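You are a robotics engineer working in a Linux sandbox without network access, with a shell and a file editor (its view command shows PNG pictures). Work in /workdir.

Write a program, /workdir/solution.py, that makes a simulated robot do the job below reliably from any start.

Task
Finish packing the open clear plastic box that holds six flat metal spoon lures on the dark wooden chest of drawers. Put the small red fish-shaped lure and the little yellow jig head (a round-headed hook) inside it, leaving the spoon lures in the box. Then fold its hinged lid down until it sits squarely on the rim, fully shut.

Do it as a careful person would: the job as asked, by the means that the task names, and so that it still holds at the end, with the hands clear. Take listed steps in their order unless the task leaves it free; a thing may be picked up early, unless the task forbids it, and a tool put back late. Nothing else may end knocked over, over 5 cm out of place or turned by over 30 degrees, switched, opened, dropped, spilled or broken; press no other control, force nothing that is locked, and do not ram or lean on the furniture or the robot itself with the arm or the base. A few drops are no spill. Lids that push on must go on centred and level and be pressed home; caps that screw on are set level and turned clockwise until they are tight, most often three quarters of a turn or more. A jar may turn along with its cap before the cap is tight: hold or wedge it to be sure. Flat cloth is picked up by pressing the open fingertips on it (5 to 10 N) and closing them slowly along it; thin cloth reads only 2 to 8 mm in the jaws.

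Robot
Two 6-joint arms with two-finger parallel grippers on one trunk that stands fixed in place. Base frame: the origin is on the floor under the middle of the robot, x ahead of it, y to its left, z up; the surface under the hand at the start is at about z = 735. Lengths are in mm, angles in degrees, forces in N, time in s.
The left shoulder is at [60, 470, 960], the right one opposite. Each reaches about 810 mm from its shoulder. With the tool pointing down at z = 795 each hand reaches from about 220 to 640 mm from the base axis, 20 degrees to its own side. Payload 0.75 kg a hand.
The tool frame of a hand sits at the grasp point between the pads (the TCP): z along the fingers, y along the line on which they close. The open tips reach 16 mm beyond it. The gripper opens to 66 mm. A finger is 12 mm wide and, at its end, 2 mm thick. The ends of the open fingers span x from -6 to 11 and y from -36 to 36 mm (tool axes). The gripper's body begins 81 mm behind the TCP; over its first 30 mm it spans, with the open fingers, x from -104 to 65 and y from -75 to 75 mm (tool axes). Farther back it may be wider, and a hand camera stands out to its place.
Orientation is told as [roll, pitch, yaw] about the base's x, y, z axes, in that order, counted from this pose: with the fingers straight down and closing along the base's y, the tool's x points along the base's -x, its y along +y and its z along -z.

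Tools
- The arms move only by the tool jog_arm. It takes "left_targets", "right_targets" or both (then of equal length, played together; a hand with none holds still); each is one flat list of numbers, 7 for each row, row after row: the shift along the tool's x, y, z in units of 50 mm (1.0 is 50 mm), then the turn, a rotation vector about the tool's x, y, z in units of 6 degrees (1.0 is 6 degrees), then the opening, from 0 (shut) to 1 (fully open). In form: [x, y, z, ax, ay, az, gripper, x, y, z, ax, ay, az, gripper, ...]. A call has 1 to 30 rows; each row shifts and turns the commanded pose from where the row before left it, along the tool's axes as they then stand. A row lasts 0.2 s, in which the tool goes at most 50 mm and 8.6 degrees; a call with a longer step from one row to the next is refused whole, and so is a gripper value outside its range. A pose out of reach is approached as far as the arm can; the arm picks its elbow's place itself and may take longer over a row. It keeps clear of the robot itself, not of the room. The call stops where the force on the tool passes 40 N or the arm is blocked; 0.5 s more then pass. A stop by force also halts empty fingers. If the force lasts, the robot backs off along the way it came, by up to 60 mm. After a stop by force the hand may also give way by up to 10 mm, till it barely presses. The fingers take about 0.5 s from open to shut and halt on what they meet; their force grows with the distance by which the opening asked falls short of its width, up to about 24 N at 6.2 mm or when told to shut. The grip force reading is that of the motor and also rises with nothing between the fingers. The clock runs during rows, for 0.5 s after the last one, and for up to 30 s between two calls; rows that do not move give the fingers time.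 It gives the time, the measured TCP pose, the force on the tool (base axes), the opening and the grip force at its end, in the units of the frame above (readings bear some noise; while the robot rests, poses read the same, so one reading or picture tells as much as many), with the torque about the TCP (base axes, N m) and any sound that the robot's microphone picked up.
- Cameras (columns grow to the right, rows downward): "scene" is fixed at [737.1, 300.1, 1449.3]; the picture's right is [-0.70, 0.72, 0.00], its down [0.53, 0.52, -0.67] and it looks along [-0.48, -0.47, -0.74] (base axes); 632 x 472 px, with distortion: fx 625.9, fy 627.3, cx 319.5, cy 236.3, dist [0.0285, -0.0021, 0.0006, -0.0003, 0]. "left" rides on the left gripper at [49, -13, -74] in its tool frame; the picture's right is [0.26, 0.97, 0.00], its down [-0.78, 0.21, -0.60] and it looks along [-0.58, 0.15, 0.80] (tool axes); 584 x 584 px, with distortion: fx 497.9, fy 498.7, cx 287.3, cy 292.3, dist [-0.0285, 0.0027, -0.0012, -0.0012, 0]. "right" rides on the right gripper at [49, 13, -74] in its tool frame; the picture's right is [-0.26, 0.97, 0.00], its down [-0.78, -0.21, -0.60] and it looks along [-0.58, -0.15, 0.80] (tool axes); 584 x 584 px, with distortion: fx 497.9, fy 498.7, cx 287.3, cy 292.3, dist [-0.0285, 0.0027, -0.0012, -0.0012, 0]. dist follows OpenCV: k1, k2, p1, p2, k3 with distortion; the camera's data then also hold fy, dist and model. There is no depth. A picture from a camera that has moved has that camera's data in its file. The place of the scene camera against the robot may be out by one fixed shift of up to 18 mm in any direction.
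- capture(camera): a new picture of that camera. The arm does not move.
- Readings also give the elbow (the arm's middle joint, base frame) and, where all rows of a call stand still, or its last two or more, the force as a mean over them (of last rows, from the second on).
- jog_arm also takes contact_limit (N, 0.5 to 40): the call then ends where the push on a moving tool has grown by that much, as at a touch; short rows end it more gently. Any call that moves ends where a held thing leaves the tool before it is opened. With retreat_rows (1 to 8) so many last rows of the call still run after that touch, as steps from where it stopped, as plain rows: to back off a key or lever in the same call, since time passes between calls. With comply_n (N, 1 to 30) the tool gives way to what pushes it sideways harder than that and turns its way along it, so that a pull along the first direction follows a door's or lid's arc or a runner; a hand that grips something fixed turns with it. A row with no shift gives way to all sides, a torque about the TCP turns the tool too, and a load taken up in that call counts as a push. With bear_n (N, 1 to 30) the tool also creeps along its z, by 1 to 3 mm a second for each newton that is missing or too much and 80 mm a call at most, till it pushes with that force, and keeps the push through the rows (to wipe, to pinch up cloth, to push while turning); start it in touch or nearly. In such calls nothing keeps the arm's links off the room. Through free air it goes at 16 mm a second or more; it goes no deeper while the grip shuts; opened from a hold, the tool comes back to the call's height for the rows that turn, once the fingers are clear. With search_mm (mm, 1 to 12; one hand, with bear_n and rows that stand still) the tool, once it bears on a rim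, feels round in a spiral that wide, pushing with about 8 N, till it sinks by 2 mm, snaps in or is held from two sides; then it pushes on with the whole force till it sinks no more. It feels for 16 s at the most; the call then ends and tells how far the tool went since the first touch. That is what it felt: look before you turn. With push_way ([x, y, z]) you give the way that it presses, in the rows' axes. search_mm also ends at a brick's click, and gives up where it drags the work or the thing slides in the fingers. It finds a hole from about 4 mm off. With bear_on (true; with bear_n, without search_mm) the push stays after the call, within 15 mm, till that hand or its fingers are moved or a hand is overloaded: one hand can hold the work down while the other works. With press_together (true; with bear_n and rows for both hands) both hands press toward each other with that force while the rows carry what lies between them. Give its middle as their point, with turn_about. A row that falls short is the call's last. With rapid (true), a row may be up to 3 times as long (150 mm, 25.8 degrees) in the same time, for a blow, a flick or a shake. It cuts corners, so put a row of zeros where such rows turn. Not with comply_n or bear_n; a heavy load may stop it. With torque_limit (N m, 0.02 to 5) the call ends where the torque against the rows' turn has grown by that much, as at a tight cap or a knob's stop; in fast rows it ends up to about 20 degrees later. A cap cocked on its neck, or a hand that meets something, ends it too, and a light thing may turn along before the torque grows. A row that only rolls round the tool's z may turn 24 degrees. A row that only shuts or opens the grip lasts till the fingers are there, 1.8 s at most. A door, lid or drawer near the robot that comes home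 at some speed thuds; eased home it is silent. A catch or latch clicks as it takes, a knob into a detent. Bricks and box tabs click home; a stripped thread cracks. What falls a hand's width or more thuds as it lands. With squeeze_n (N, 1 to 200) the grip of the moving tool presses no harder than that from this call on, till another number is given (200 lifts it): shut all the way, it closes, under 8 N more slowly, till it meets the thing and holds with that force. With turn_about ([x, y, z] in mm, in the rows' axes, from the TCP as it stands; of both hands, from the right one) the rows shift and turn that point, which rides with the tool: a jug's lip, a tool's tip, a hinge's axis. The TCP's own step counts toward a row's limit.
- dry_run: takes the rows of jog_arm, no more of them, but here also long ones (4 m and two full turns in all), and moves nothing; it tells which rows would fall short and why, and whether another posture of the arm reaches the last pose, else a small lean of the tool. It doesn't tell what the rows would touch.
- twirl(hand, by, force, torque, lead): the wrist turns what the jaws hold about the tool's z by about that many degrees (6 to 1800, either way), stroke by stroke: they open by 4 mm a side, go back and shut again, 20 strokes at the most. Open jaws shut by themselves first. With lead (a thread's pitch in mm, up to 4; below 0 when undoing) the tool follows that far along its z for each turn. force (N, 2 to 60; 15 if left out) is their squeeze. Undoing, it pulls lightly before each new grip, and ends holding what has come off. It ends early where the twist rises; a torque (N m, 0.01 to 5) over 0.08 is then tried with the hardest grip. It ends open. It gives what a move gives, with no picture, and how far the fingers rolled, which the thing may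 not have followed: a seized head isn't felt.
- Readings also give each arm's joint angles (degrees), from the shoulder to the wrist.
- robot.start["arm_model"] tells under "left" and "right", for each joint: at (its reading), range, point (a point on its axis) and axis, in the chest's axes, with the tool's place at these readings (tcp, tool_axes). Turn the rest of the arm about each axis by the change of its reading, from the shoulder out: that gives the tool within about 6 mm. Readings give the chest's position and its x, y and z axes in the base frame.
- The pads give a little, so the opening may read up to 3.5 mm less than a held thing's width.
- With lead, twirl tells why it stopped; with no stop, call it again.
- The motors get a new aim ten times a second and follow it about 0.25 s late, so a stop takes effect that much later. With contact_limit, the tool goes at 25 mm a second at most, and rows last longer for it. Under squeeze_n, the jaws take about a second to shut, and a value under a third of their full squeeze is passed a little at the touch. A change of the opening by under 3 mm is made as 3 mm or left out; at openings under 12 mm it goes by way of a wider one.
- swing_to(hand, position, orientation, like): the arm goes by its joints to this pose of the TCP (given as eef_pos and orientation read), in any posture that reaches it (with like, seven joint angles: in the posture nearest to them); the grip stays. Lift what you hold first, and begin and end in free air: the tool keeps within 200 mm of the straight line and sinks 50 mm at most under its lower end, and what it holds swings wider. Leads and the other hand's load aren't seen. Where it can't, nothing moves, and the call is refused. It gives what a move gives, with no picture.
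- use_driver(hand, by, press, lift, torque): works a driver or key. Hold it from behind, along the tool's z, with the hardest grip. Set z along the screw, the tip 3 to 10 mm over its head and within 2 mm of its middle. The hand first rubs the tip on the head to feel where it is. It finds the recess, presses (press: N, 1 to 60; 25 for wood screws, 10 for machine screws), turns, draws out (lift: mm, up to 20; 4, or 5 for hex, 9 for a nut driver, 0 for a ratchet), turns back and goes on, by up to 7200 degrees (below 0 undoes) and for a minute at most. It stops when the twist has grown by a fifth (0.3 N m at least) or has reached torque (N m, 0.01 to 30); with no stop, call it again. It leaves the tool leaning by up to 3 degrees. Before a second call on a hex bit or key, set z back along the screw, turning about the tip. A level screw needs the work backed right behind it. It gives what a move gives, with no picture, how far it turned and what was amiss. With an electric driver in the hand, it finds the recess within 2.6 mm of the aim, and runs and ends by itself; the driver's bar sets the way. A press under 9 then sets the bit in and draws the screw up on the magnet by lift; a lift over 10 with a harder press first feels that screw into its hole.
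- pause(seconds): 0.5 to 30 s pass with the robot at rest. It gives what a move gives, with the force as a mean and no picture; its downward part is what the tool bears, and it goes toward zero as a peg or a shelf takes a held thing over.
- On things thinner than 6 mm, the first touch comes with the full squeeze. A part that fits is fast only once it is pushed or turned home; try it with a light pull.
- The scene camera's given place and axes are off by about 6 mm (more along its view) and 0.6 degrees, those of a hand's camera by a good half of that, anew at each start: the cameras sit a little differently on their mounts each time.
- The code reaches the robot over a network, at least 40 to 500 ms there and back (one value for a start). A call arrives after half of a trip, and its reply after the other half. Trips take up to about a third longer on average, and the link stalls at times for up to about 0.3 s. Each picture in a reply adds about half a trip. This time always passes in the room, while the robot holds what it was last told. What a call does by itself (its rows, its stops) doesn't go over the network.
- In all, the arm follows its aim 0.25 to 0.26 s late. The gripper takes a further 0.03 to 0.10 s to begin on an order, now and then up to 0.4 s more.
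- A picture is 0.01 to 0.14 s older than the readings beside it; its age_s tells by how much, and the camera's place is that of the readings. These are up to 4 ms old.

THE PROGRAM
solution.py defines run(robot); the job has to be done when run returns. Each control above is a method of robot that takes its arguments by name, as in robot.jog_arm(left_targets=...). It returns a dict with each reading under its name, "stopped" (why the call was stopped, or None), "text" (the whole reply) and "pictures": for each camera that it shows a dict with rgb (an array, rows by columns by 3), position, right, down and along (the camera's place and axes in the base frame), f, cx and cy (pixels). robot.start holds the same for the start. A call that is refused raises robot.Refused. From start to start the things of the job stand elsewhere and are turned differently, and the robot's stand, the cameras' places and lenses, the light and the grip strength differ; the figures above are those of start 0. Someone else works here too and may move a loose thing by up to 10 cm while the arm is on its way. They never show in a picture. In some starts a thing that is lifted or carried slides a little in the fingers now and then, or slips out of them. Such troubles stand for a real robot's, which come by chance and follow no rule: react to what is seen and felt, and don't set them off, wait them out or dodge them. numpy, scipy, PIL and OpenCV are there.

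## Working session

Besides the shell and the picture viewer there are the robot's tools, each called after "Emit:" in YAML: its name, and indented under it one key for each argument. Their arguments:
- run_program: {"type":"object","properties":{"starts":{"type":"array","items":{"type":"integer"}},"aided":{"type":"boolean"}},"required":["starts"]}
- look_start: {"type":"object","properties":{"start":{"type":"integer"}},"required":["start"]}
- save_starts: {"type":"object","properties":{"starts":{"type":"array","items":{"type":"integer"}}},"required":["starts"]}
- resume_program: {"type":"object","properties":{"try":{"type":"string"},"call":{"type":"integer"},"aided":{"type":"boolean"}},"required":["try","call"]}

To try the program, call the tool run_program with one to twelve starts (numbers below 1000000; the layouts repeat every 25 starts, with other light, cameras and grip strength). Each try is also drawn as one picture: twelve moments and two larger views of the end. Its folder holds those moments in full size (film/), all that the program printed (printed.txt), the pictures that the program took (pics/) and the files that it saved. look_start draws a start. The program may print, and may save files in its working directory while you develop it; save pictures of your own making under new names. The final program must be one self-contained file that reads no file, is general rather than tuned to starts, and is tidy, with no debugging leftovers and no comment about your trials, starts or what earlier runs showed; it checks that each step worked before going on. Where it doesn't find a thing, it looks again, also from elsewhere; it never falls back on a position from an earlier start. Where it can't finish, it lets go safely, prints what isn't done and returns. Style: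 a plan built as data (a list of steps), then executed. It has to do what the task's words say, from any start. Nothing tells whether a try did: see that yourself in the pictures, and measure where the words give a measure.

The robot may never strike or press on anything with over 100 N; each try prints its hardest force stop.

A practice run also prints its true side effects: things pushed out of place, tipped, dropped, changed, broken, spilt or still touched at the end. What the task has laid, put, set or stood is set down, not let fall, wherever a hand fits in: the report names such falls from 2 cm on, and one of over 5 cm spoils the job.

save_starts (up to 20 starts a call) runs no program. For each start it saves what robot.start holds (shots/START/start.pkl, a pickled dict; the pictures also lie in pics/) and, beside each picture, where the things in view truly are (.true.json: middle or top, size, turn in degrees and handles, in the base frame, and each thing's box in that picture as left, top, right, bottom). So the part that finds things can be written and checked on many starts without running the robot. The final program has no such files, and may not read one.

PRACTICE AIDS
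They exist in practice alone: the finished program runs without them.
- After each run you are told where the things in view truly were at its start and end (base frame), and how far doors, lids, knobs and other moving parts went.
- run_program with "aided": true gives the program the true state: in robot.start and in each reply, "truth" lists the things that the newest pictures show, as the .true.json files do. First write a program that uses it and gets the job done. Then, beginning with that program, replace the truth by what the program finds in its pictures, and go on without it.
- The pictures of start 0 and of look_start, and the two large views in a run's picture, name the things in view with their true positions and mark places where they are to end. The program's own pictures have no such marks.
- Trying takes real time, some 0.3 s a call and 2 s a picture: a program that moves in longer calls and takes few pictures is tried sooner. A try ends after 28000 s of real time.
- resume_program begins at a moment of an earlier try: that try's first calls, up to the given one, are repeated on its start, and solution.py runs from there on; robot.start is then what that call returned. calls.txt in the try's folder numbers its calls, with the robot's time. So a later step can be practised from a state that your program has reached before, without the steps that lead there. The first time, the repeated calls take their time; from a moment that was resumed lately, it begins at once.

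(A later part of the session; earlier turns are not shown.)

```bash
cd /workdir; cat src/a_base.py src/b_arm.py src/c_view.py
```

```text
"""Packs a red lure and a jig head into a clear box of spoon lures and shuts its lid.

The job is the list PLAN at the end of this file. Before it come the arms, the pictures, the models of the box and the
lures, the planning of grips and ways, and the actions that the steps are made of. Lengths are in mm, angles in degrees.
"""
import collections
import copy
import functools
import itertools

import cv2
import numpy as np
from scipy.optimize import least_squares
from scipy.spatial.transform import Rotation

DOWN = np.diag([-1.0, 1.0, -1.0])
UP = np.array([0.0, 0.0, 1.0])
FULL_WIDTH = 66.0
TABLE = 735.0


def rot(vector):
    """Rotation matrix of a rotation vector in degrees."""
    return Rotation.from_rotvec(np.radians(vector)).as_matrix()


def rotvec(matrix):
    return np.degrees(Rotation.from_matrix(matrix).as_rotvec())


def unit(vector):
    return np.asarray(vector, float) / np.linalg.norm(vector)


def heading(degrees):
    return np.array([np.cos(np.radians(degrees)), np.sin(np.radians(degrees)), 0.0])


def azimuth(vector):
    return float(np.degrees(np.arctan2(vector[1], vector[0])))


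def wrap(degrees):
    return (degrees + 180.0) % 360.0 - 180.0


def tool_axes(yaw, pitch=0.0, roll=0.0):
    """Tool axes: fingers down, tipped ahead by pitch and to the left by roll, then turned by yaw."""
    return rot([0, 0, yaw]) @ rot([roll, 0, 0]) @ rot([0, -pitch, 0]) @ DOWN


class Trouble(Exception):
    """A step did not go as planned."""


class Unseen(Trouble):
    """A thing was looked for everywhere and not found."""


# The arms

WRIST_LENGTH, WRIST_REACH = 200.0, 601.0
EASY_REACH = 565.0  # farther out, the joints' friction reads as a large force
END_ZONE = np.array([4, 2, 4, 4, 4, 4])  # degrees kept free at the ends of the joints' ranges
SPARE = 5.0  # mm of reach that a plan leaves for corrections; the end zones widen with it
FRICTION = np.array([0.17, 1.2, 0.4, 0.12, 0.28, 0.2])  # degrees by which a moving joint trails its command


class Chain:
    """Forward and inverse kinematics of one arm, from the robot's own description."""

    def __init__(self, start, hand):
        model = start["arm_model"][hand]
        chest = np.array(start["chest position"])
        self.joints = [i for i, axis in enumerate(model["axis"]) if np.linalg.norm(axis) > 0.5]
        self.zero = np.array(model["at"])[self.joints]
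        self.limits = np.array(model["range"])[self.joints]
        self.points = np.array(model["point"])[self.joints] + chest
        self.axes = np.array([unit(model["axis"][i]) for i in self.joints])
        self.cross = np.array([np.cross(np.eye(3), axis) for axis in self.axes])
        self.tcp = np.array(model["tcp"]) + chest
        self.tool = Rotation.from_matrix(np.array(model["tool_axes"]).T).as_matrix()

    def forward(self, angles):
        """Tool place, tool axes and the Jacobian (mm and degrees per degree)."""
        turn, shift, axes, points = np.eye(3), np.zeros(3), [], []
        for axis, k, point, a in zip(self.axes, self.cross, self.points, np.radians(angles - self.zero)):
            axes.append(turn @ axis)
            points.append(turn @ point + shift)
            step = np.eye(3) + np.sin(a) * k + (1 - np.cos(a)) * k @ k
            shift = shift + turn @ (point - step @ point)
            turn = turn @ step
        place, axes = turn @ self.tcp + shift, np.array(axes)
        jacobian = np.vstack([np.radians(np.cross(axes, place - np.array(points))).T, axes.T])
        return place, turn @ self.tool, jacobian

    def inverse(self, place, axes, spare):
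        """Joint angles for the pose in the arm's usual posture, well inside their ranges; None if there are none."""
        if np.linalg.norm(place - WRIST_LENGTH * axes[:, 2] - self.points[1]) > WRIST_REACH - spare:
            return None
        angles = self.zero.copy()
        for _ in range(40):
            at, now, jacobian = self.forward(angles)
            miss = np.r_[place - at, rotvec(axes @ now.T)]
            if np.abs(miss).max() < 0.01:
                angles = wrap(angles)
                slack = np.minimum(angles - self.limits[:, 0], self.limits[:, 1] - angles)
                inside = np.all(slack > END_ZONE * (1 + spare / 4))
                return angles if inside and angles[4] * np.sign(self.zero[4]) > 14 + spare else None
            step = np.linalg.solve(jacobian.T @ jacobian + 1e-3 * np.eye(6), jacobian.T @ miss)
            if np.linalg.norm(miss[3:]) > 60 and abs(miss[3:] @ now[:, 2]) > 30:
                angles[5] += miss[3:] @ jacobian[3:, 5]
            else:
                angles += step * min(1.0, 25.0 / np.abs(step).max())
        return None


# A lure in the jaws: its origin and axes in the tool's frame, the joint angles at which it was taken,
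# and how much lower than its readings the hand then was.
Grip = collections.namedtuple("Grip", "lure centre turn source droop")


class Arm:
    """One arm, moved by joint angles. Its poses are the readings as corrected by what its camera has shown."""

    def __init__(self, robot, hand):
        self.robot, self.hand, self.side = robot, hand, 1 if hand == "left" else -1
        self.chain = Chain(robot.start, hand)
        self.shoulder = self.chain.points[1]
        self.grip, self.clicked = None, False
        self.read(robot.start)
        self.command, self.opening, self.in_step = self.angles, FULL_WIDTH, False
        self.learned = {1: np.zeros(6), -1: np.zeros(6)}
        self.twist, self.rise = np.eye(3), 0.0
        camera = View(robot.start["pictures"][hand])
        axes = Rotation.from_euler("xyz", robot.start[hand + "_orientation"], degrees=True).as_matrix() @ DOWN
        self.mount = (camera.place - robot.start[hand + "_eef_pos"]) @ axes, axes.T @ camera.axes

    def read(self, reply):
        self.readings = reply[self.hand + "_joint angles"]
        self.angles = np.array(self.readings)[self.chain.joints]
        self.width, self.force = reply[self.hand + "_width"], np.array(reply[self.hand + "_force"])
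        self.clicked |= "click" in str(reply.get("heard"))

    @property
    def load(self):
        """Points on what the hand holds (tool frame)."""
        return self.grip.centre + self.grip.lure.hull @ self.grip.turn.T if self.grip else np.zeros((0, 3))

    def pose(self, angles=None):
        place, axes, _ = self.chain.forward(self.angles if angles is None else angles)
        return place + self.rise * UP, self.twist @ axes

    def stretch(self, place, axes):
        """Distance from shoulder to wrist at one or many tool poses."""
        return np.linalg.norm(place - self.rise * UP - WRIST_LENGTH * axes[..., 2] - self.shoulder, axis=-1)

    def solve(self, place, axes, spare=0.0):
        return self.chain.inverse(place - self.rise * UP, self.twist.T @ axes, spare)

    def reach(self, place, axes):
        angles = self.solve(place, axes)
        if angles is None:
            raise Trouble(f"the {self.hand} hand cannot reach where it has to go")
        return angles

    def look(self):
        view = View(self.robot.capture(camera=self.hand)["pictures"][self.hand])
        mask_fingers(view, self.mount, self.width)
        place, axes = self.pose()
        return view.moved(place + axes @ self.mount[0], axes @ self.mount[1])

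    def sag(self, angles):
        """How far the joints hang below their commands; at the shoulder that grows with the reach."""
        place, axes, _ = self.chain.forward(angles)
        reach = np.linalg.norm((place - WRIST_LENGTH * axes[:, 2] - self.shoulder)[:2])
        return np.array([0, min(1.5, (reach - 130) / 235), 0.3, 0, 0, 0])

    def lead(self, angles, ways):
        """How far the commands must run ahead of joints that move the given ways."""
        return ways * FRICTION - self.sag(angles) + np.where(ways > 0, self.learned[1], self.learned[-1])

    def play(self, commands):
        """Sends one row for each set of joint commands, and more where a row would be too long."""
        rows, (place, axes, _) = [], self.chain.forward(self.command)
        for command in commands:
            goal, goal_axes, _ = self.chain.forward(command)
            shift, turn = goal - place, rotvec(axes.T @ goal_axes)
            count = int(max(np.linalg.norm(shift) / 48, np.linalg.norm(turn) / 8.4)) + 1
            for _ in range(count):
                rows.append(np.r_[shift @ axes / count / 50, turn / count / 6, self.opening / FULL_WIDTH])
                axes = axes @ rot(turn / count)
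            place, self.command = goal, command
        for first in range(0, len(rows), 30):
            reply = self.robot.jog_arm(**{self.hand + "_targets": np.ravel(rows[first:first + 30]).tolist()})
            self.read(reply)
            if reply["stopped"]:
                self.command, self.in_step = self.angles, False
                raise Trouble(f"the {self.hand} arm stopped: {reply['stopped']}")

    def travel(self, goals, stride=30.0, learn=True):
        """Goes through joint goals, a stride (mm) to a row and slower at the end."""
        commands, here, lead, ways = [], self.angles, self.command - self.angles, np.zeros(6)
        for number, goal in enumerate(goals, 1):
            moving = np.abs(goal - here) > 0.5 * FRICTION.clip(0.2, 0.3)
            goal, ways = np.where(moving, goal, here), np.where(moving, np.sign(goal - here), ways)
            (a, a_axes), (b, b_axes) = self.pose(here), self.pose(goal)
            count = int(max(np.linalg.norm(b - a), 4 * np.linalg.norm(rotvec(a_axes.T @ b_axes))) / stride) + 1
            shares = np.arange(1, count + 1) / count
            if number == len(goals) and np.linalg.norm(b - a) > 8:
                shares = np.r_[shares[:-1], 1 - 0.35 / count, 1 - 0.1 / count, 1]
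            for angles in here + np.outer(shares, goal - here):
                lead = np.where(moving, self.lead(angles, ways), lead)
                commands.append(angles + lead)
            here = goal
        self.play(commands + commands[-1:])
        for way in (1, -1) if learn and self.in_step else ():
            self.learned[way] = np.clip(self.learned[way] + 0.5 * (ways == way) * (here - self.angles), -1.0, 1.0)

    def settle(self, goal, tolerance, stride=20.0):
        """Goes to a joint goal and corrects until the tool is within the tolerance; gives the miss that is left."""
        def miss():
            return np.linalg.norm(self.pose()[0] - self.pose(goal)[0])

        for _ in range(3):
            if miss() < tolerance and np.abs(goal - self.angles).max() < 1.5:
                break
            self.travel([goal], stride)
        return miss()

    def lower(self, goal):
        """Goes slowly down to a joint goal where it may touch something; gives the height (mm) that it stays above."""
        self.travel([goal], 6, learn=False)
        return self.pose()[0][2] - self.pose(goal)[0][2]

    def nudge(self, shift):
        """Shifts the command a little; against something fixed, that adds about a newton for each millimetre."""
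        jacobian = self.chain.forward(self.command)[2]
        self.play([self.command + np.linalg.solve(jacobian, np.r_[shift, 0, 0, 0])] * 2)

    def set_jaws(self, opening):
        self.opening = opening
        self.play([self.command] * 4)

    def let_go(self):
        opening, self.grip = self.grip.lure.release, None
        self.set_jaws(opening)

    def take_over(self):
        """Gives the arm a known command, which it lacks at the start and after a stop. Needs free air."""
        self.command = self.angles - self.sag(self.angles)
        place, axes, _ = self.chain.forward(self.command)
        orientation = Rotation.from_matrix(axes @ DOWN).as_euler("xyz", degrees=True)
        self.read(self.robot.swing_to(hand=self.hand, position=place.tolist(), orientation=orientation.tolist(),
                                      like=list(self.readings)))
        self.in_step = True


# Pictures

class View:
    """One undistorted picture with a pinhole camera; axes has the columns right, down, along."""

    def __init__(self, picture):
        self.focal = np.array([picture["f"], picture.get("fy", picture["f"])], float)
        self.centre = np.array([picture["cx"], picture["cy"]], float)
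        self.place = np.array(picture["position"], float)
        axes = np.array([picture["right"], picture["down"], picture["along"]], float).T
        self.axes = Rotation.from_matrix(axes).as_matrix()
        lens = np.array([[self.focal[0], 0, self.centre[0]], [0, self.focal[1], self.centre[1]], [0, 0, 1]])
        rgb = np.ascontiguousarray(picture["rgb"][:, :, :3]).astype(np.float32)
        self.size = np.array(rgb.shape[1::-1])
        maps = cv2.initUndistortRectifyMap(lens, np.array(picture.get("dist", np.zeros(5)), float), None, lens,
                                           tuple(int(n) for n in self.size), cv2.CV_32FC1)
        rgb = cv2.remap(rgb, *maps, cv2.INTER_LINEAR, borderMode=cv2.BORDER_REPLICATE)
        self.rgb = cv2.GaussianBlur(rgb, (0, 0), 0.8)
        self.free = np.ones(rgb.shape[:2], np.uint8)

    def moved(self, place, axes):
        """The same picture, taken to come from another pose."""
        other = copy.copy(self)
        other.place, other.axes = place, axes
        return other

    def project(self, points):
        local = (np.asarray(points, float) - self.place) @ self.axes
        return local[..., :2] / np.maximum(local[..., 2:], 1.0) * self.focal + self.centre

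    def ray(self, pixels):
        flat = (np.asarray(pixels, float) - self.centre) / self.focal
        return np.concatenate([flat, np.ones_like(flat[..., :1])], -1) @ self.axes.T

    def on_plane(self, pixels, height):
        ray = self.ray(pixels)
        return self.place + ray * (height - self.place[2]) / np.minimum(ray[..., 2:], -0.05)

    def sample(self, image, pixels):
        grid = np.asarray(pixels, np.float32).reshape(-1, pixels.shape[-2], 2)
        values = cv2.remap(image, grid, None, cv2.INTER_LINEAR, borderMode=cv2.BORDER_REPLICATE)
        return values.reshape(pixels.shape[:-1] + image.shape[2:])

    def shows(self, pixels, margin=3):
        """Which pixels lie inside the picture and are not covered by the hand's own fingers."""
        inside = np.all((pixels >= margin) & (pixels < self.size - margin), -1)
        x, y = np.moveaxis(np.clip(pixels, 0, self.size - 1).astype(int), -1, 0)
        return inside & (self.free[y, x] > 0)

    def redness(self):
        r, g, _ = cv2.split(self.rgb)
        return (r - g) / (r + g + 20)

    def yellowness(self):
        r, g, b = cv2.split(self.rgb)
        return (np.minimum(r, g) - b) / (np.minimum(r, g) + b + 30)


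def blobs(mask, least):
    """Pixel coordinates of each connected patch of the mask."""
    count, labels, stats, _ = cv2.connectedComponentsWithStats(mask.astype(np.uint8), connectivity=4)
    for label in range(1, count):
        x, y, w, h, area = stats[label]
        if area >= least:
            rows, columns = np.nonzero(labels[y:y + h, x:x + w] == label)
            yield np.c_[columns + x, rows + y].astype(float)


def footprint(points):
    """Middle, long axis, length and width of the ellipse that matches a level patch of points."""
    middle = points.mean(0)
    spread, axes = np.linalg.eigh(np.cov((points - middle)[:, :2].T))
    width, length = 4 * np.sqrt(np.maximum(spread, 0))
    return middle, np.r_[axes[:, 1], 0.0], length, width


def find_edges(view, image, pixels, normals, reach, falling=False):
    """Shift along each normal to the best edge within reach, and that edge's strength."""
    steps = np.arange(-reach - 1, reach + 1.01, 0.5)
    tangents = normals @ [[0, 1], [-1, 0]]
    line = pixels[:, None] + normals[:, None] * steps[:, None]
    profile = sum(view.sample(image, line + side * tangents[:, None]) for side in (-2, 0, 2)) / 3
    slope = (profile[:, 2:] - profile[:, :-2]).reshape(len(pixels), len(steps) - 2, -1)
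    slope = np.maximum(-slope[..., 0], 0) if falling else np.linalg.norm(slope, axis=-1)
    steps = steps[1:-1]
    peak = (slope[:, 1:-1] >= slope[:, :-2]) & (slope[:, 1:-1] > slope[:, 2:])
    best = 1 + np.argmax(peak * np.sqrt(slope[:, 1:-1]) * np.exp(-0.5 * (steps[1:-1] / reach) ** 2), 1)
    before, at, after = (slope[np.arange(len(pixels)), best + k] for k in (-1, 0, 1))
    fine = np.clip(0.25 * (after - before) / np.maximum(2 * at - before - after, 1e-6), -0.5, 0.5)
    return steps[best] + fine, at * peak.any(1)


def edge_samples(view, segments, spacing=10.0):
    """Points along 3-D segments, about a spacing of pixels apart, with their normals in the picture."""
    points, normals, owners = [], [], []
    for index, (a, b) in enumerate(segments):
        span = np.diff(view.project([a, b]), axis=0)[0]
        count = int(np.clip(np.linalg.norm(span) / spacing, 2, 40))
        points.append(a + (b - a) * ((np.arange(count) + 0.5) / count)[:, None])
        normals.append(np.tile(np.array([span[1], -span[0]]) / max(np.linalg.norm(span), 1e-6), (count, 1)))
        owners += [index] * count
    return np.vstack(points), np.vstack(normals), np.array(owners)


def find_stripes(view, height):
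    """The red stripes of the spoon lures: pixel, place at the given height, and whether the blade is gold."""
    red, yellow, found = view.redness(), view.yellowness(), []
    green = np.ascontiguousarray(view.rgb[:, :, 1])
    chroma = view.rgb[:, :, 0] - green
    for level in (90, 70, 55, 42, 30):
        for pixels in blobs((chroma > level) & (red > level / 330) & (view.free > 0), 8):
            if len(pixels) > 6000 or not view.shows(pixels, 2).all():
                continue
            middle, axis, length, width = footprint(view.on_plane(pixels, height))
            if not (14 < length < 32 and width < 9 and length > 2.2 * width):
                continue
            along = np.linspace(-5, 5, 5)[:, None] * axis
            across = np.cross(UP, axis) * 5
            core, left, right = (view.project(middle + along + k * across) for k in (0, 1, -1))
            flank = [view.sample(green, side).mean() for side in (left, right)]
            stripe = view.sample(green, core).mean()
            if min(flank) < 1.05 * stripe or max(flank) < 1.25 * stripe:
                continue
            if all(np.linalg.norm(middle - other["place"]) > 12 for other in found):
                gold = view.sample(yellow, np.vstack([left, right])).mean() > 0.16
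                found.append(dict(pixel=view.project(middle), place=middle, axis=axis, gold=gold))
    return found
```

```bash
cd /workdir; cat src/d_hand.py src/e_box.py src/f_lure.py src/g_room.py
```

```text
# The fingers, and the camera that rides beside them

def finger_edges(width):
    """The fingers' outline as the hand's camera sees it (tool frame), and a point inside the finger for each edge."""
    edges, inner = [], []
    for side in (1, -1):
        front, back, outer, shank, heel = (np.array([x, side * (width / 2 + y), z]) for x, y, z in (
            (8.85, 0, 16), (-1.25, 0, 16), (8.85, 2.2, 16), (16.2, 17.6, -20), (-17.7, 4.6, -30)))
        for a, b, trim in ((outer, shank, 0.03), (front, back, 0.12), (back, heel, 0.03)):
            edges.append((a + (b - a) * trim, b - (b - a) * trim))
            inner.append([3, side * (width / 2 + 3), -5])
    return edges, np.array(inner)


def finger_points(width):
    """Corners of one finger's cross-sections from the tip to the rail (tool frame, the finger on the +y side)."""
    sections = ((16, -1.5, 9, 0, 2.5), (0, -7, 13.5, 1.5, 9.5), (-20, -14.5, 20, 3.5, 18),
                (-45, -24, 32, 5, 29), (-62, -24, 32, 5, 36), (-81, -22, 28, 5, 40))
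    return np.array([[[x, width / 2 + y, z] for x in (x0, x1) for y in (y0, y1)] for z, x0, x1, y0, y1 in sections])


def fit_mount(shots, place, axes):
    """Pose of a hand's camera in the tool frame, from the fingers' outline in (view, width) pairs; None if unclear."""
    def outline(view, width, shift):
        camera = view.moved(place + shift[:3], rot(shift[3:]) @ axes)
        edges, inner = finger_edges(width)
        points, normals, owners = edge_samples(camera, edges, 6.0)
        pixels = camera.project(points)
        normals *= np.sign(((camera.project(inner)[owners] - pixels) * normals).sum(1))[:, None]
        seen = np.all((pixels > 8) & (pixels < view.size - 8), 1)
        return points[seen], pixels[seen], normals[seen]

    greys = [np.log(view.rgb.mean(2) + 30) for view, _ in shots]
    sideways = np.arange(-9, 9.1, 0.75)
    grid = np.array(list(itertools.product(sideways, sideways, np.arange(-12, 12.1, 2)))) @ axes.T
    score = -np.linalg.norm(grid, axis=1) * 1e-3
    for (view, width), grey in zip(shots, greys):
        points, _, normals = outline(view, width, np.zeros(6))
        pixels = view.moved(place, axes).project(points[::2] - grid[:, None])
        step = view.sample(grey, pixels - 3 * normals[::2]) - view.sample(grey, pixels + 3 * normals[::2])
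        score += np.clip(step, -0.2, 0.6).mean(1)
    shift = np.r_[grid[np.argmax(score)], 0, 0, 0]
    for reach in (6, 3, 2):
        marks = []
        for (view, width), grey in zip(shots, greys):
            points, pixels, normals = outline(view, width, shift)
            offset, strength = find_edges(view, grey, pixels, normals, reach, falling=True)
            marks.append((view, points, pixels + normals * offset[:, None], normals, strength > 0.04))

        def misses(x):
            return np.concatenate([((view.moved(place + x[:3], rot(x[3:]) @ axes).project(points) - pixels) * normals)
                                   .sum(1)[good] for view, points, pixels, normals, good in marks])

        shift = least_squares(lambda x: np.r_[misses(x), x / [4, 4, 4, 0.15, 0.15, 0.15]], shift, loss="soft_l1").x
    share = np.sum(np.abs(misses(shift)) < 1.5) / sum(len(mark[1]) for mark in marks)
    return (place + shift[:3], rot(shift[3:]) @ axes) if share > 0.65 else None


def mask_fingers(view, mount, width):
    """Marks the part of a hand camera's picture that its own fingers cover."""
    camera = view.moved(*mount)
    for side in (1, -1):
        sections = finger_points(width)[:4] * [1, side, 1]
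        for pair in zip(sections, sections[1:]):
            hull = cv2.convexHull(np.clip(camera.project(np.vstack(pair)), -4000, 4000).astype(np.int32))
            cv2.fillConvexPoly(view.free, hull, 0)
    view.free = cv2.erode(view.free, np.ones((7, 7), np.uint8))


# The box. Its frame has the origin under its middle on the chest's top, x toward the hinge and y along the hinge.

BOX_HALF = np.array([63.0, 88.0])
BOX_HEIGHT, BOX_WALL = 50.0, 3.0
HINGE = np.array([65.0, 0.0, 52.0])
LID_SPAN, LID_HALF_THICKNESS, TAB_END, TAB_HALF = (4.3, 129.8), 1.0, 144.0, 19.0
SPOON_TOP, SPOON_PITCH, SPOON_ROW = 9.5, 35.0, 40.0
STRIPES = np.array([[x * SPOON_PITCH, y * SPOON_ROW + 6, SPOON_TOP] for y in (-1, 1) for x in (-1, 0, 1)])


def spoon_distance(points):
    """Level distance from points (box frame) to the nearest spoon's blade; below zero over a blade."""
    x, y = np.abs(points[..., 0]), np.abs(np.abs(points[..., 1]) - SPOON_ROW)
    return np.hypot(np.minimum(x, np.abs(x - SPOON_PITCH)), np.maximum(y - 12.5, 0)) - 9.5


def lid_axes(angle):
    """Columns: out from the hinge along the lid, along the hinge, and out of the lid's top face."""
    c, s = np.cos(np.radians(angle)), np.sin(np.radians(angle))
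    return np.array([[-c, 0, s], [0, 1, 0], [s, 0, c]])


def on_lid(points, angle):
    return HINGE + np.asarray(points, float) @ lid_axes(angle).T


def lid_edges(eye, angle):
    """The lid's silhouette from the eye (box frame), as segments in the lid's frame."""
    eye, half, edges = (eye - HINGE) @ lid_axes(angle), LID_HALF_THICKNESS, []
    near = half * np.sign(eye[2])
    low, high = LID_SPAN
    for s, y0, y1, outward in ((low, -80, 80, -1), (high, -85, -TAB_HALF - 3, 1), (high, TAB_HALF + 3, 85, 1),
                               (TAB_END, 3 - TAB_HALF, TAB_HALF - 3, 1)):
        t = -near if (eye[0] - s) * outward > 0 else near
        edges.append((np.array([s, y0, t]), np.array([s, y1, t])))
    for y in (-BOX_HALF[1], BOX_HALF[1]):
        t = -near if (eye[1] - y) * y > 0 else near
        edges.append((np.array([low + 3, y, t]), np.array([high - 3, y, t])))
    return edges


def lid_outline(camera, angle, spacing=9.0):
    """Visible points of the lid's silhouette (lid frame) with their pixels and normals."""
    edges = [on_lid(edge, angle) for edge in lid_edges(camera.place, angle)]
    points, normals, _ = edge_samples(camera, edges, spacing)
    pixels = camera.project(points)
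    seen = camera.shows(pixels, 5) & ((points - camera.place) @ camera.axes[:, 2] > 20)
    return ((points - HINGE) @ lid_axes(angle))[seen], pixels[seen], normals[seen]


def find_spoons(view, near=None):
    """Place and heading of the box as its spoons give them, with the spoons (box frame) and their pixels; or None.

    Where the spoons in view fit in more than one way, the place that is closest to near is taken.
    """
    stripes = find_stripes(view, TABLE + SPOON_TOP)
    places = np.array([stripe["place"] for stripe in stripes]).reshape(-1, 3)
    gold, best = [stripe["gold"] for stripe in stripes], (2.2, None)
    for i, j in itertools.combinations(range(len(stripes)), 2):
        for a, b in itertools.permutations(range(len(STRIPES)), 2):
            seen, known = places[j] - places[i], STRIPES[b] - STRIPES[a]
            scale = np.linalg.norm(seen) / np.linalg.norm(known)
            if gold[i] != (a < 3) or gold[j] != (b < 3) or not 0.8 < scale < 1.25:
                continue
            turn = rot([0, 0, azimuth(seen) - azimuth(known)])
            apart = np.linalg.norm(places[:, None] - places[i] - scale * (STRIPES - STRIPES[a]) @ turn.T, axis=2)
            pairs = [(k, n) for k, n in enumerate(apart.argmin(1)) if apart[k, n] < 11 and gold[k] == (n < 3)
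                     and abs(stripes[k]["axis"] @ turn[:, 1]) > 0.9]
            score = sum(1 - apart[k, n] / 40 for k, n in pairs)
            if near is not None:
                score -= min(0.4, np.linalg.norm(places[i] - scale * turn @ STRIPES[a] - near) / 100)
            if score > best[0] and len({n < 3 for _, n in pairs}) == 2:
                best = score, pairs
    if best[1] is None:
        return None
    seen, spoons = places[[k for k, _ in best[1]]], STRIPES[[n for _, n in best[1]]]
    yaw = np.angle(np.vdot((spoons - spoons.mean(0)) @ [1, 1j, 0], (seen - seen.mean(0)) @ [1, 1j, 0]), deg=True)
    origin = seen.mean(0) - rot([0, 0, yaw]) @ spoons.mean(0)
    return dict(origin=origin, yaw=yaw, spoons=spoons, pixels=view.project(seen))


def fit_lid(view, guess, angles, doubt):
    """The camera's pose in the box's frame and the lid's angle, from the lid's outline and any spoons in the guess.

    angles: the lid angles to start from; doubt: how far the guess may be off sideways and in height (mm),
    in tilt and in heading (degrees), and how far the spoons may be off their places (mm). None if nothing fits.
    """
    turn = rot([0, 0, guess["yaw"]])
    place, axes = (view.place - guess["origin"]) @ turn, turn.T @ view.axes
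    spoon_pixels = 0.5 + doubt[4] * view.focal[0] / np.linalg.norm(place)
    image = np.sqrt(view.rgb)

    def camera(x):
        return view.moved(place + x[:3], rot(x[3:6]) @ axes)

    def spoon_misses(x):
        return np.r_[(camera(x).project(guess["spoons"]) - guess["pixels"]).ravel() / spoon_pixels,
                     x[:6] / np.array(doubt)[[0, 0, 1, 2, 2, 3]]]

    def refine(x):
        angle = x[6]
        for reach in (16, 10, 6, 3):
            points, pixels, normals = lid_outline(camera(x), x[6])
            if len(points) < 20:
                return None
            offset, strength = find_edges(view, image, pixels, normals, reach)
            targets, weight = pixels + normals * offset[:, None], np.minimum(strength / 0.5, 1) * (strength > 0.1)

            def edge_misses(x):
                return ((camera(x).project(on_lid(points, x[6])) - targets) * normals).sum(1)

            def misses(x):
                return np.r_[spoon_misses(x), edge_misses(x) * weight / (0.5 * reach), (x[6] - angle) / 8]

            x = least_squares(misses, x, loss="cauchy").x
        hits = (np.abs(edge_misses(x)) < 1.5) & (weight > 0)
        return dict(camera=camera(x), angle=float(x[6]), support=weight @ hits) if hits.mean() > 0.7 else None

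    start = least_squares(spoon_misses, np.zeros(6), loss="soft_l1").x
    return best_fit(refine(np.r_[start, angle]) for angle in angles)


def best_fit(fits):
    return max(filter(None, fits), key=lambda fit: fit["support"], default=None)


def fit_open_box(view, guess, settled):
    """The fit of an open box; settled tells that the hand's pose has been corrected and the spoons may have moved."""
    return fit_lid(view, guess, range(70, 113, 6), (80, 6, 1.5, 20, 1.5) if settled else (80, 10, 4, 20, 0.3))


def fit_lowered_lid(view, origin, yaw):
    """The fit of a lid that hides the spoons, on a box that stands near the origin."""
    guesses = [dict(origin=origin + (x, y, 0), yaw=yaw, spoons=np.zeros((0, 3)), pixels=np.zeros((0, 2)))
               for x, y in ((0, 0), (-9, -9), (-9, 9), (9, -9), (9, 9))]
    return best_fit(fit_lid(view, guess, (0, 15), (10, 3, 1.5, 4, 0)) for guess in guesses)


# The two lures

def red_signal(view):
    r, g, b = cv2.split(view.rgb)
    return (r - g) * (np.abs(b - g) < 0.45 * (r - g))


def yellow_signal(view):
    r, g, b = cv2.split(view.rgb)
    return np.minimum(r, g) - b - np.maximum(g - r, 0) - 2 * np.maximum(r - 1.5 * g, 0)


class Lure:
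    """A lure's colour and shape. Its frame has the origin where it is gripped and x toward the hook.

    profile: the body's radius along x; trim: the ends of lip and hook; keel: where it needs free floor; lane: how far
    from the box's middle it is to lie; slant: how far off square the jaws may be; wire: the line of a bare hook.
    """

    def __init__(self, name, signal, profile, trim, keel, lane, slant, wire=()):
        around = np.radians(np.arange(0, 360, 15))
        self.name, self.signal, self.lane, self.slant = name, signal, lane, slant
        self.body = np.vstack([np.c_[np.full(len(around), x), r * np.cos(around), r * np.sin(around)]
                               for x, r in profile])
        self.radius, self.length = self.body[:, 2].max(), np.ptp(self.body[:, 0])
        self.opening, self.release = 2 * self.radius + 17, 2 * self.radius + 7
        self.wire = np.array(wire, float)
        self.hull = np.vstack([self.body[::6], trim])
        self.keel = np.c_[keel, np.zeros(len(keel))]


CRANKBAIT = Lure("red lure", red_signal, [(-22, 2), (-17.3, 6.3), (-3.2, 9.2), (12, 8.2), (32.8, 3.3), (38, 1.3)],
                 trim=[(-37, -7, -5), (-37, 7, -5), (51, -5, 0), (51, 5, 0)],
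                 keel=[(-14, 0), (-3, 0), (8, 0), (19, 0)], lane=SPOON_ROW, slant=12)
JIG = Lure("jig head", yellow_signal, [(-5.65 * np.cos(a), 5.65 * np.sin(a)) for a in np.linspace(0, np.pi, 13)],
           trim=[(17, 0, -1), (30, -13, -2), (30, 13, -2), (35, 0, -2)],
           keel=[(20, 0), (29, -11), (29, 11)] + [11 * heading(a)[:2] for a in range(0, 360, 45)],
           lane=0, slant=36, wire=[(8, 0, -1), (27, 0, -2), (33, 3.3, -2), (34, 9, -2), (29.5, 13, -2), (21, 12, -2)])
COMPASS = np.array([heading(a)[:2] for a in range(0, 360, 10)]).T


def fit_body(view, lure, pixels, height, doubt):
    """Place and heading of a lure whose outline matches a patch of pixels; None if the patch has another shape."""
    extents = pixels @ COMPASS
    ends = pixels[extents.argmax(0)]
    extents = extents.max(0) + 0.3
    seen = np.all([view.shows(ends + step, 1) for step in 2 * COMPASS.T[::9]], 0)
    if seen.mean() < 0.55:
        return None
    middle, axis, _, _ = footprint(view.on_plane(pixels, height))
    pixel_mm = np.linalg.norm(middle - view.place) / view.focal[0]

    def misses(x):
        outline = view.project(x[:3] + lure.body @ rot([0, 0, x[3]]).T)
        return ((outline @ COMPASS).max(0) - extents)[seen]

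    headings = [0.0] if len(lure.wire) else [azimuth(axis), azimuth(-axis)]
    fit = min((least_squares(lambda x: np.r_[misses(x) / 3, (x[2] - height) / doubt, (x[3] - yaw) / 60],
                             np.r_[middle, yaw], loss="soft_l1") for yaw in headings), key=lambda fit: fit.cost)
    miss = np.percentile(np.abs(misses(fit.x)), 80) * pixel_mm / (0.07 * lure.radius + 0.9 * pixel_mm)
    miss = np.hypot(miss, (fit.x[2] - height) / (4 * doubt + 5))
    return dict(place=fit.x[:3], yaw=fit.x[3], miss=miss, whole=seen.all()) if miss < 3 else None


def find_hook(view, wire, place):
    """Heading of the thin dark hook that leaves a jig's ball, and how plainly it shows (0 to 1)."""
    grey, best = np.log(view.rgb[:, :, 1] + 15), (0.0, 0.0)
    yaws = np.arange(0, 360, 2.0)
    turns = Rotation.from_euler("z", yaws[:, None], degrees=True).as_matrix()
    for side in (1, -1):
        points, normals = [], []
        for a, b in zip(wire * [1, side, 1], wire[1:] * [1, side, 1]):
            points.append(np.linspace(a, b, int(np.linalg.norm(b - a) / 1.2), endpoint=False))
            normals.append(np.tile(np.cross(UP, unit(b - a)), (len(points[-1]), 1)))
        line = np.vstack(points) + np.arange(-3, 3.1, 0.75)[:, None, None] * np.vstack(normals)
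        pixels = view.project(place + np.einsum("tij,knj->ktni", turns, line))
        profile = view.sample(grey, pixels)
        ridge = (np.minimum(profile[:-6], profile[6:]) - profile[3:-3]).max(0)
        score = (np.clip(ridge / 0.25, -0.3, 1) * view.shows(pixels[4])).mean(1)
        best = max(best, (score.max(), yaws[score.argmax()]))
    return best[1], best[0]


def find_lure(view, lure, height, doubt):
    """Everything in the picture that has the lure's colour, shape and size at about that height, best first."""
    signal, found, tried = lure.signal(view) * view.free, [], np.zeros(view.free.shape, bool)
    for level in (135, 110, 85, 60, 42):
        for pixels in blobs(signal > level, 10):
            x, y = pixels.astype(int).T
            _, _, length, width = footprint(view.on_plane(pixels, height))
            if tried[y, x].any() or not (0.45 < length / lure.length < 1.9 and 1 < width / lure.radius < 4):
                continue
            for share in (0.45, 0.6, 0.75):  # a higher cut parts the lure from a duller thing that it touches
                inside = signal > share * np.percentile(signal[y, x], 60)
                labels = cv2.connectedComponents(inside.astype(np.uint8), connectivity=4)[1]
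                patch = labels == np.bincount(labels[y, x], labels[y, x] > 0).argmax()
                outline = np.argwhere(patch)[:, ::-1].astype(float)
                if footprint(view.on_plane(outline, height))[2] < 1.7 * lure.length:
                    break
            tried |= patch
            sight = fit_body(view, lure, outline, height, doubt)
            if sight:
                sight["plain"] = 1.0
                if len(lure.wire):
                    sight["yaw"], sight["plain"] = find_hook(view, lure.wire, sight["place"])
                found.append(sight)
    return sorted(found, key=lambda sight: sight["miss"] - sight["plain"])


def find_clutter(view, place):
    """Spots round a lure on green paper where something else shows, each with a weight; dark grey counts most."""
    span = np.arange(-60, 60.1, 2.0)
    spots = place + np.stack(np.meshgrid(span, span, [0.0]), -1)[:, :, 0]
    pixels = view.project(spots)
    r, g, b = cv2.split(view.sample(view.rgb, pixels))
    green, shown = g / (r + b + 10), view.shows(pixels)
    paper = np.percentile(green[20:41, 20:41], 75)
    other = cv2.morphologyEx((shown & (green < paper - 0.09) & (paper > 0.54)).astype(np.uint8), cv2.MORPH_OPEN,
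                             np.ones((5, 5), np.uint8)) > 0
    return spots[other], np.where((g < 90) & (r < 1.15 * g), 1.0, 0.3)[other]


# Room for the hand

def block_points(x, y, z, spacing=17.0):
    """Points on the faces of a block given by its three spans."""
    grid = np.stack(np.meshgrid(*(np.linspace(a, b, int((b - a) / spacing) + 2) for a, b in (x, y, z))), -1)
    return np.unique(np.vstack([grid.take(end, axis).reshape(-1, 3) for axis in range(3) for end in (0, -1)]), axis=0)


def block_distance(points, low, high):
    x, y, z = (np.maximum(np.maximum(low[k] - points[..., k], points[..., k] - high[k]), 0) for k in range(3))
    return np.sqrt(x * x + y * y + z * z)


# The gripper behind its fingers (tool frame): rail, long bracket and wrist; and the camera's housing (camera frame).
HAND_BODY = np.vstack([block_points((-28, 44), (-75, 75), (-111, -79)),
                       block_points((-120, -30), (-26, 26), (-145, -92)),
                       block_points((-35, 35), (-35, 35), (-235, -111), 36)])
CAMERA_BODY = block_points((-25, 25), (-22, 22), (-26, 0), 12)


def fingers(width):
    """Points on both fingers (tool frame)."""
    sections = finger_points(width)
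    finger = np.vstack([np.linspace(a, b, 3, endpoint=False).reshape(-1, 3) for a, b in zip(sections, sections[1:])])
    return np.vstack([finger, finger * [1, -1, 1]])


def hand_shape(arm, width, load=()):
    """Points of the whole hand with what it holds (tool frame), and the berth that each of them should get."""
    points = np.vstack([fingers(width), HAND_BODY, arm.mount[0] + CAMERA_BODY @ arm.mount[1].T])
    berth = np.r_[5.0 + 0.065 * np.linalg.norm(points, axis=1), np.full(len(load), 5.0)]
    return np.vstack([points, np.reshape(load, (-1, 3))]), berth


def lowest_point(axes, points):
    return float((points @ axes[2]).min())


class Box:
    """Where the box stands and how far its lid is open."""

    def __init__(self, origin, yaw, angle):
        self.origin, self.yaw, self.angle = np.array(origin, float), yaw, angle
        self.packed = {}  # place and heading (box frame) of each lure that was seen in it
        self.slid = np.zeros(3)  # how far the robot has slid it (box frame)

    @property
    def axes(self):
        return rot([0, 0, self.yaw])

    def world(self, points):
        return self.origin + np.asarray(points, float) @ self.axes.T

    def local(self, points):
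        return (np.asarray(points, float) - self.origin) @ self.axes

    def holds(self, place):
        return bool(np.all(np.abs(self.local(place)[:2]) < BOX_HALF - BOX_WALL))

    def follow(self, view, fit):
        """Takes over place, heading and lid angle from a fit in a view."""
        self.yaw, self.angle = rotvec(view.axes @ fit["camera"].axes.T)[2], fit["angle"]
        self.origin = np.r_[(view.place - self.axes @ fit["camera"].place)[:2], TABLE]

    def free_floor(self, points):
        """Level distance from points (box frame) to the nearest spoon or packed lure, its hook included."""
        distance = spoon_distance(points)
        for lure, (place, yaw) in self.packed.items():
            along = (points - place) * [1, 1, 0] @ rot([0, 0, yaw])
            ends = lure.hull.min(0) * [1, 0, 0], lure.hull.max(0) * [1, 0, 0]
            distance = np.minimum(distance, block_distance(along, *ends) - 0.6 * lure.radius)
        return distance

    def room(self, places, axes, shape, inside=False):
        """By how much (mm) a hand at these places keeps more than its berth from all that it must not touch.

        That is the box (only its walls for a hand that is to go inside), the lid, the packed lures, the robot's own
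        plate and the unseen space behind the box.
        """
        points = np.asarray(places)[..., None, :] + shape[0] @ axes.T
        local, far = self.local(points), 2000.0
        flat = (local - HINGE) @ lid_axes(self.angle)
        beside = np.maximum(np.abs(local[..., 0]) - BOX_HALF[0], np.abs(local[..., 1]) - BOX_HALF[1])
        off_wall = np.maximum(np.maximum(beside, (-BOX_WALL - beside) * inside), 0)
        gaps = [np.hypot(off_wall, np.maximum(local[..., 2] - BOX_HEIGHT, 0)),
                block_distance(flat, [0, -BOX_HALF[1], -1.5], [LID_SPAN[1], BOX_HALF[1], 1.5]),
                block_distance(flat, [0, -TAB_HALF, -1.5], [TAB_END, TAB_HALF, 1.5]),
                block_distance(points, [-far, -far, -far], [210, far, 845]),
                block_distance(local, [175, -far, -far], [far, far, 200])]
        gaps += [block_distance((local - place) @ rot([0, 0, yaw]), lure.body.min(0), lure.body.max(0))
                 for lure, (place, yaw) in self.packed.items()]
        return (np.min(gaps, 0) - shape[1]).min(-1)
```

```bash
cd /workdir; cat src/h_plan.py
```

```text
# Planning views, grips and ways

PAD = np.array([3.3, 0.0, 8.5])  # where a lure's axis should lie between the fingertips (tool frame)
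FINGERTIP = np.array([3.8, 0.0, 16.0])
HOVER = 70.0  # a grasp is approached from this far back along the fingers
# Heights of the hand's lowest point over the table.
CARRY_LEVEL, CLUTTER_LEVEL, PUSH_LEVEL, RELEASE_LEVEL = 72.0, 42.0, 34.0, 10.0
RUN_UP, SLIDE_LIMIT = 14.0, 38.0  # a push begins this far from the wall, and all pushes move the box no farther


def cheapest(options, judge):
    """Least (cost, result) of (base cost, option) pairs; judge(option, budget) gives (extra cost, result) or None."""
    best = (np.inf, None)
    for cost, option in sorted(options, key=lambda pair: pair[0]):
        if cost >= best[0]:
            break
        verdict = judge(option, best[0] - cost)
        if verdict and cost + verdict[0] < best[0]:
            best = cost + verdict[0], verdict[1]
    return best


def crowding(room):
    """Cost of a clearance: nothing with room to spare, and forbidding when over 3 mm of the berth are lost."""
    return np.where(room > -3, 1.5 * np.maximum(0, 7 - room) + 6 * np.maximum(0, -room), np.inf)


def plan_view(arm, box, target, distance, yaw):
    """Joint angles from which the hand's camera sees the target from about that distance and heading."""
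    shape = hand_shape(arm, FULL_WIDTH)

    def judge(option, _):
        turn, pitch, roll, extra = option
        axes = tool_axes(yaw + turn, pitch, roll)
        place = target - axes @ (arm.mount[0] + (distance + extra) * arm.mount[1] @ unit([0, -0.18, 1]))
        angles = arm.solve(place, axes, SPARE) if box is None or box.room(place, axes, shape) > 12 else None
        return None if angles is None else (0.5 * max(0, arm.stretch(place, axes) - EASY_REACH), angles)

    options = itertools.product((0, -20, 20, -40, 40), (0, 10, 20, -10), (0, -10, 10, -20, 20), (0, 40, 80))
    return cheapest([(np.abs(option) @ [0.3, 1, 1, 0.2], option) for option in options], judge)[1]


def plan_release(arm, box, lure, centre, turn, yaw_step=10):
    """Cost and tool pose (box frame) for setting down a lure held at a centre and turn (tool frame).

    The lure is to lie as level as may be, in its lane and between the spoons, where it will not roll.
    """
    load, lift = centre + lure.hull @ turn.T, (CARRY_LEVEL - RELEASE_LEVEL) * UP
    shape = hand_shape(arm, lure.release, load)
    turns = itertools.product(range(-180, 180, yaw_step), range(-36, 37, 6), range(-18, 19, 9))
    yaw, pitch, roll = np.array(list(turns)).T
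    axes = Rotation.from_euler("ZXY", np.c_[yaw, roll, -pitch], degrees=True).as_matrix() @ DOWN
    middle = axes @ centre
    height = RELEASE_LEVEL - (axes[:, 2] @ np.vstack([load, fingers(lure.release)]).T).min(1)
    spots = np.array(list(itertools.product(np.arange(-8, 5) * SPOON_PITCH / 6, range(-35, 57, 7), [0])))
    places = spots + np.c_[-middle[:, :2], height][:, None]
    keel = spots[:, None] + (lure.keel @ turn.T @ axes.transpose(0, 2, 1))[:, None]
    perch = 4 * np.clip(9 - box.free_floor(keel), 0, 12).mean(-1) + np.abs(np.abs(spots[:, 1]) - lure.lane)
    fall = height + middle[:, 2] - RELEASE_LEVEL - lure.radius
    wrist_turn = np.abs(wrap(yaw + box.yaw - azimuth(box.origin - arm.shoulder)))
    costs = 0.3 * np.abs(pitch) + 0.5 * np.abs(roll) + 0.02 * wrist_turn + 1.5 * fall + 0.15 * fall ** 2
    stretch = np.maximum(*(arm.stretch(box.world(places + end), (box.axes @ axes)[:, None]) for end in (-7 * UP, lift)))
    costs = costs[:, None] + perch + 0.3 * np.maximum(stretch - EASY_REACH, 0)
    costs[stretch > WRIST_REACH - SPARE] = np.inf

    def judge(k, budget):
        turned, extra, room = box.axes @ axes[k], costs[k] - costs[k].min(), np.full(len(spots), 99.0)
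        for every, share in ((7, 0), (1, 0), (2, 0.3), (2, 0.6), (2, 1)):
            live = extra + crowding(room) < budget
            if not live.any():
                return None
            room[live] = np.minimum(room[live], box.room(box.world(places[k, live] + share * lift), turned,
                                                         [part[::every] for part in shape], inside=True))
        extra = extra + crowding(room)
        for n in np.argsort(extra)[:3]:
            ends = box.world(places[k, n] + [-7 * UP, lift])
            if extra[n] < budget and all(arm.solve(end, turned, SPARE) is not None for end in ends):
                return extra[n], (places[k, n], axes[k])
        return None

    return cheapest(zip(costs.min(1), range(len(axes))), judge)


def last_drop(place, axes, load, tips):
    """How far the hand may sink from a pose (box frame): till it bears lightly on the floor or is just over a spoon."""
    load, tips = place + load @ axes.T, place + tips @ axes.T
    gaps = np.r_[load[:, 2] - np.interp(spoon_distance(load), [-2, 4], [SPOON_TOP, BOX_WALL - 6]),
                 tips[:, 2] - np.interp(spoon_distance(tips), [2, 7], [SPOON_TOP + 2, BOX_WALL - 6])]
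    return max(float(gaps.min()), -2.0)


def grip_place(lure, sight, axes):
    """Tool place that has the lure between the pads, and how far it stays back to keep a fingertip off the ground."""
    back = max(0.0, -lowest_point(axes, fingers(lure.opening) - PAD) - lure.radius - 0.8)
    return sight["place"] - axes @ (PAD + [0, 0, back]), back


def plan_grip(arm, box, lure, sight, clutter, failed=()):
    """Tool axes for taking the lure across its axis, clear of what lies round it and fit for setting it down.

    They differ, if they can, from the axes that have failed.
    """
    shape, (spots, weights) = hand_shape(arm, lure.opening), clutter

    @functools.cache
    def release_cost(flip, pitch):
        return plan_release(arm, box, lure, PAD, tool_axes(flip, pitch).T, yaw_step=30)[0]

    def judge(option, budget):
        flip, slant, pitch, roll = option
        axes = tool_axes(sight["yaw"] + flip + slant, pitch, roll)
        place, back = grip_place(lure, sight, axes)
        cost = 4 * back + crowding(box.room(place - np.outer([0, 35, HOVER], axes[:, 2]), axes, shape).min())
        cost += sum(max(0, 20 - np.linalg.norm(rotvec(axes.T @ other))) for other in failed)
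        if len(spots):
            low = place + shape[0] @ axes.T
            gaps = np.linalg.norm(spots[:, None, :2] - low[low[:, 2] < TABLE + 36, :2], axis=2).min(1)
            cost += 0.03 * weights @ np.maximum(0, 10 - gaps)
        ends = place - np.outer([0, HOVER], axes[:, 2])
        if cost >= budget or back > 4 or any(arm.solve(end, axes, SPARE) is None for end in ends):
            return None
        return cost + min(release_cost(flip, pitch), 300), axes

    outward = azimuth(sight["place"] - arm.shoulder)
    options = itertools.product((0, 180), np.linspace(-lure.slant, lure.slant, 7), range(-24, 25, 8), range(-15, 16, 5))
    return cheapest([(12 * (slant / lure.slant) ** 2 + 0.4 * abs(pitch) + abs(roll)
                      + 0.04 * abs(wrap(sight["yaw"] + flip - outward)), (flip, slant, pitch, roll))
                     for flip, slant, pitch, roll in options], judge)[1]


def plan_push(arm, box, shift):
    """Tool pose (box frame) at which the open fingers, side by side, meet the wall that is pushed for a shift."""
    way, shape = unit(shift), hand_shape(arm, FULL_WIDTH)

    def judge(option, _):
        flip, pitch, aside = option
        axes = tool_axes(azimuth(way) + flip, pitch)
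        points = fingers(FULL_WIDTH) @ axes.T
        height = PUSH_LEVEL - points[:, 2].min()
        front = (points[points[:, 2] + height < BOX_HEIGHT + 4] @ way).max()
        place = height * UP + aside * np.cross(UP, way) - (BOX_HALF @ np.abs(way[:2]) + front) * way
        stations = box.world(place + [(CARRY_LEVEL - PUSH_LEVEL) * UP - RUN_UP * way, -RUN_UP * way, shift])
        if any(arm.solve(station, box.axes @ axes, SPARE) is None for station in stations):
            return None
        stretch = arm.stretch(stations, box.axes @ axes).max()
        room = box.room(stations[:2], box.axes @ axes, shape).min()
        return crowding(room) + 0.3 * max(stretch - EASY_REACH, 0), (place, axes)

    options = itertools.product((0, 180), range(-30, 31, 10), (0, -12, 12))
    return cheapest([(np.abs(option) @ [0.02, 0.2, 0.5], option) for option in options], judge)[1]


def plan_slide(arm, box, lure, sight, clutter):
    """Small shifts (box frame) of the box after which the lure could be gripped, the least first."""
    for distance, way in itertools.product((10, 20, 30), np.array([[0, 1, 0], [1, 0, 0], [0, -1, 0]])):
        shift, moved = (distance + 6) * way, Box(box.world(distance * way), box.yaw, box.angle)
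        if np.linalg.norm(box.slid + shift) < SLIDE_LIMIT and plan_grip(arm, moved, lure, sight, clutter) is not None:
            yield shift


def raised(arm, place, axes, height):
    """Joint angles for a pose lifted to a height, drawn in toward the shoulder as far as the reach demands."""
    inward = unit((arm.shoulder - place) * [1, 1, 0])
    for pull in range(0, 121, 10):
        angles = arm.solve(np.r_[place[:2], max(height, place[2])] + pull * inward, axes)
        if angles is not None:
            return angles
    return None


def plan_route(arm, box, goal):
    """Joint goals that lead to the goal clear of the box and above what lies on the table, as low as may be."""
    if box is None:
        return [goal]
    shape = hand_shape(arm, max(arm.width, arm.opening), arm.load)
    (a, a_axes), (b, b_axes) = arm.pose(), arm.pose(goal)
    back = (a + b) / 2 - 70 * box.axes[:, 0]

    def room(angles):
        place, axes = arm.pose(angles)
        return min(place[2] + lowest_point(axes, shape[0]) - TABLE - CLUTTER_LEVEL, box.room(place, axes, shape), 8.0)

    needed, best = min(room(arm.angles), room(goal)) - 1.5, (-np.inf, None)
    for lift in (0, 30, 60, 100, 150, 200):
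        height = min(a[2], b[2]) + lift
        for middle in ([], [(a, b_axes)], [(b, a_axes)], [(back, a_axes), (back, b_axes)]):
            route = [raised(arm, *pose, height) for pose in [(a, a_axes), *middle, (b, b_axes)]] + [goal]
            if any(via is None for via in route):
                continue
            least = min(room(angles) for p, q in zip([arm.angles] + route, route)
                        for angles in np.linspace(p, q, int(np.abs(q - p) @ [0.9, 0.9, 0.7, 0.3, 0.3, 0.2]) + 2))
            if least >= needed:
                return route
            best = max(best, (least, route), key=lambda pair: pair[0])
    if best[0] < needed - 8:
        raise Trouble(f"no clear way for the {arm.hand} hand")
    return best[1]


def plan_touch(arm, box, point):
    """Joint angles that put the shut fingertips at a point of the box's frame, as upright as the reach allows."""
    point = box.world(point)
    tipping = np.cross(unit((point - arm.shoulder) * [1, 1, 0]), UP)
    for lean in range(0, 46):
        axes = rot(lean * tipping) @ tool_axes(box.yaw)
        place = point - axes @ FINGERTIP
        angles = arm.solve(place, axes) if arm.stretch(place, axes) < EASY_REACH + 0.7 * lean else None
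        if angles is not None:
            return angles
    raise Trouble("the lid is out of reach")
```

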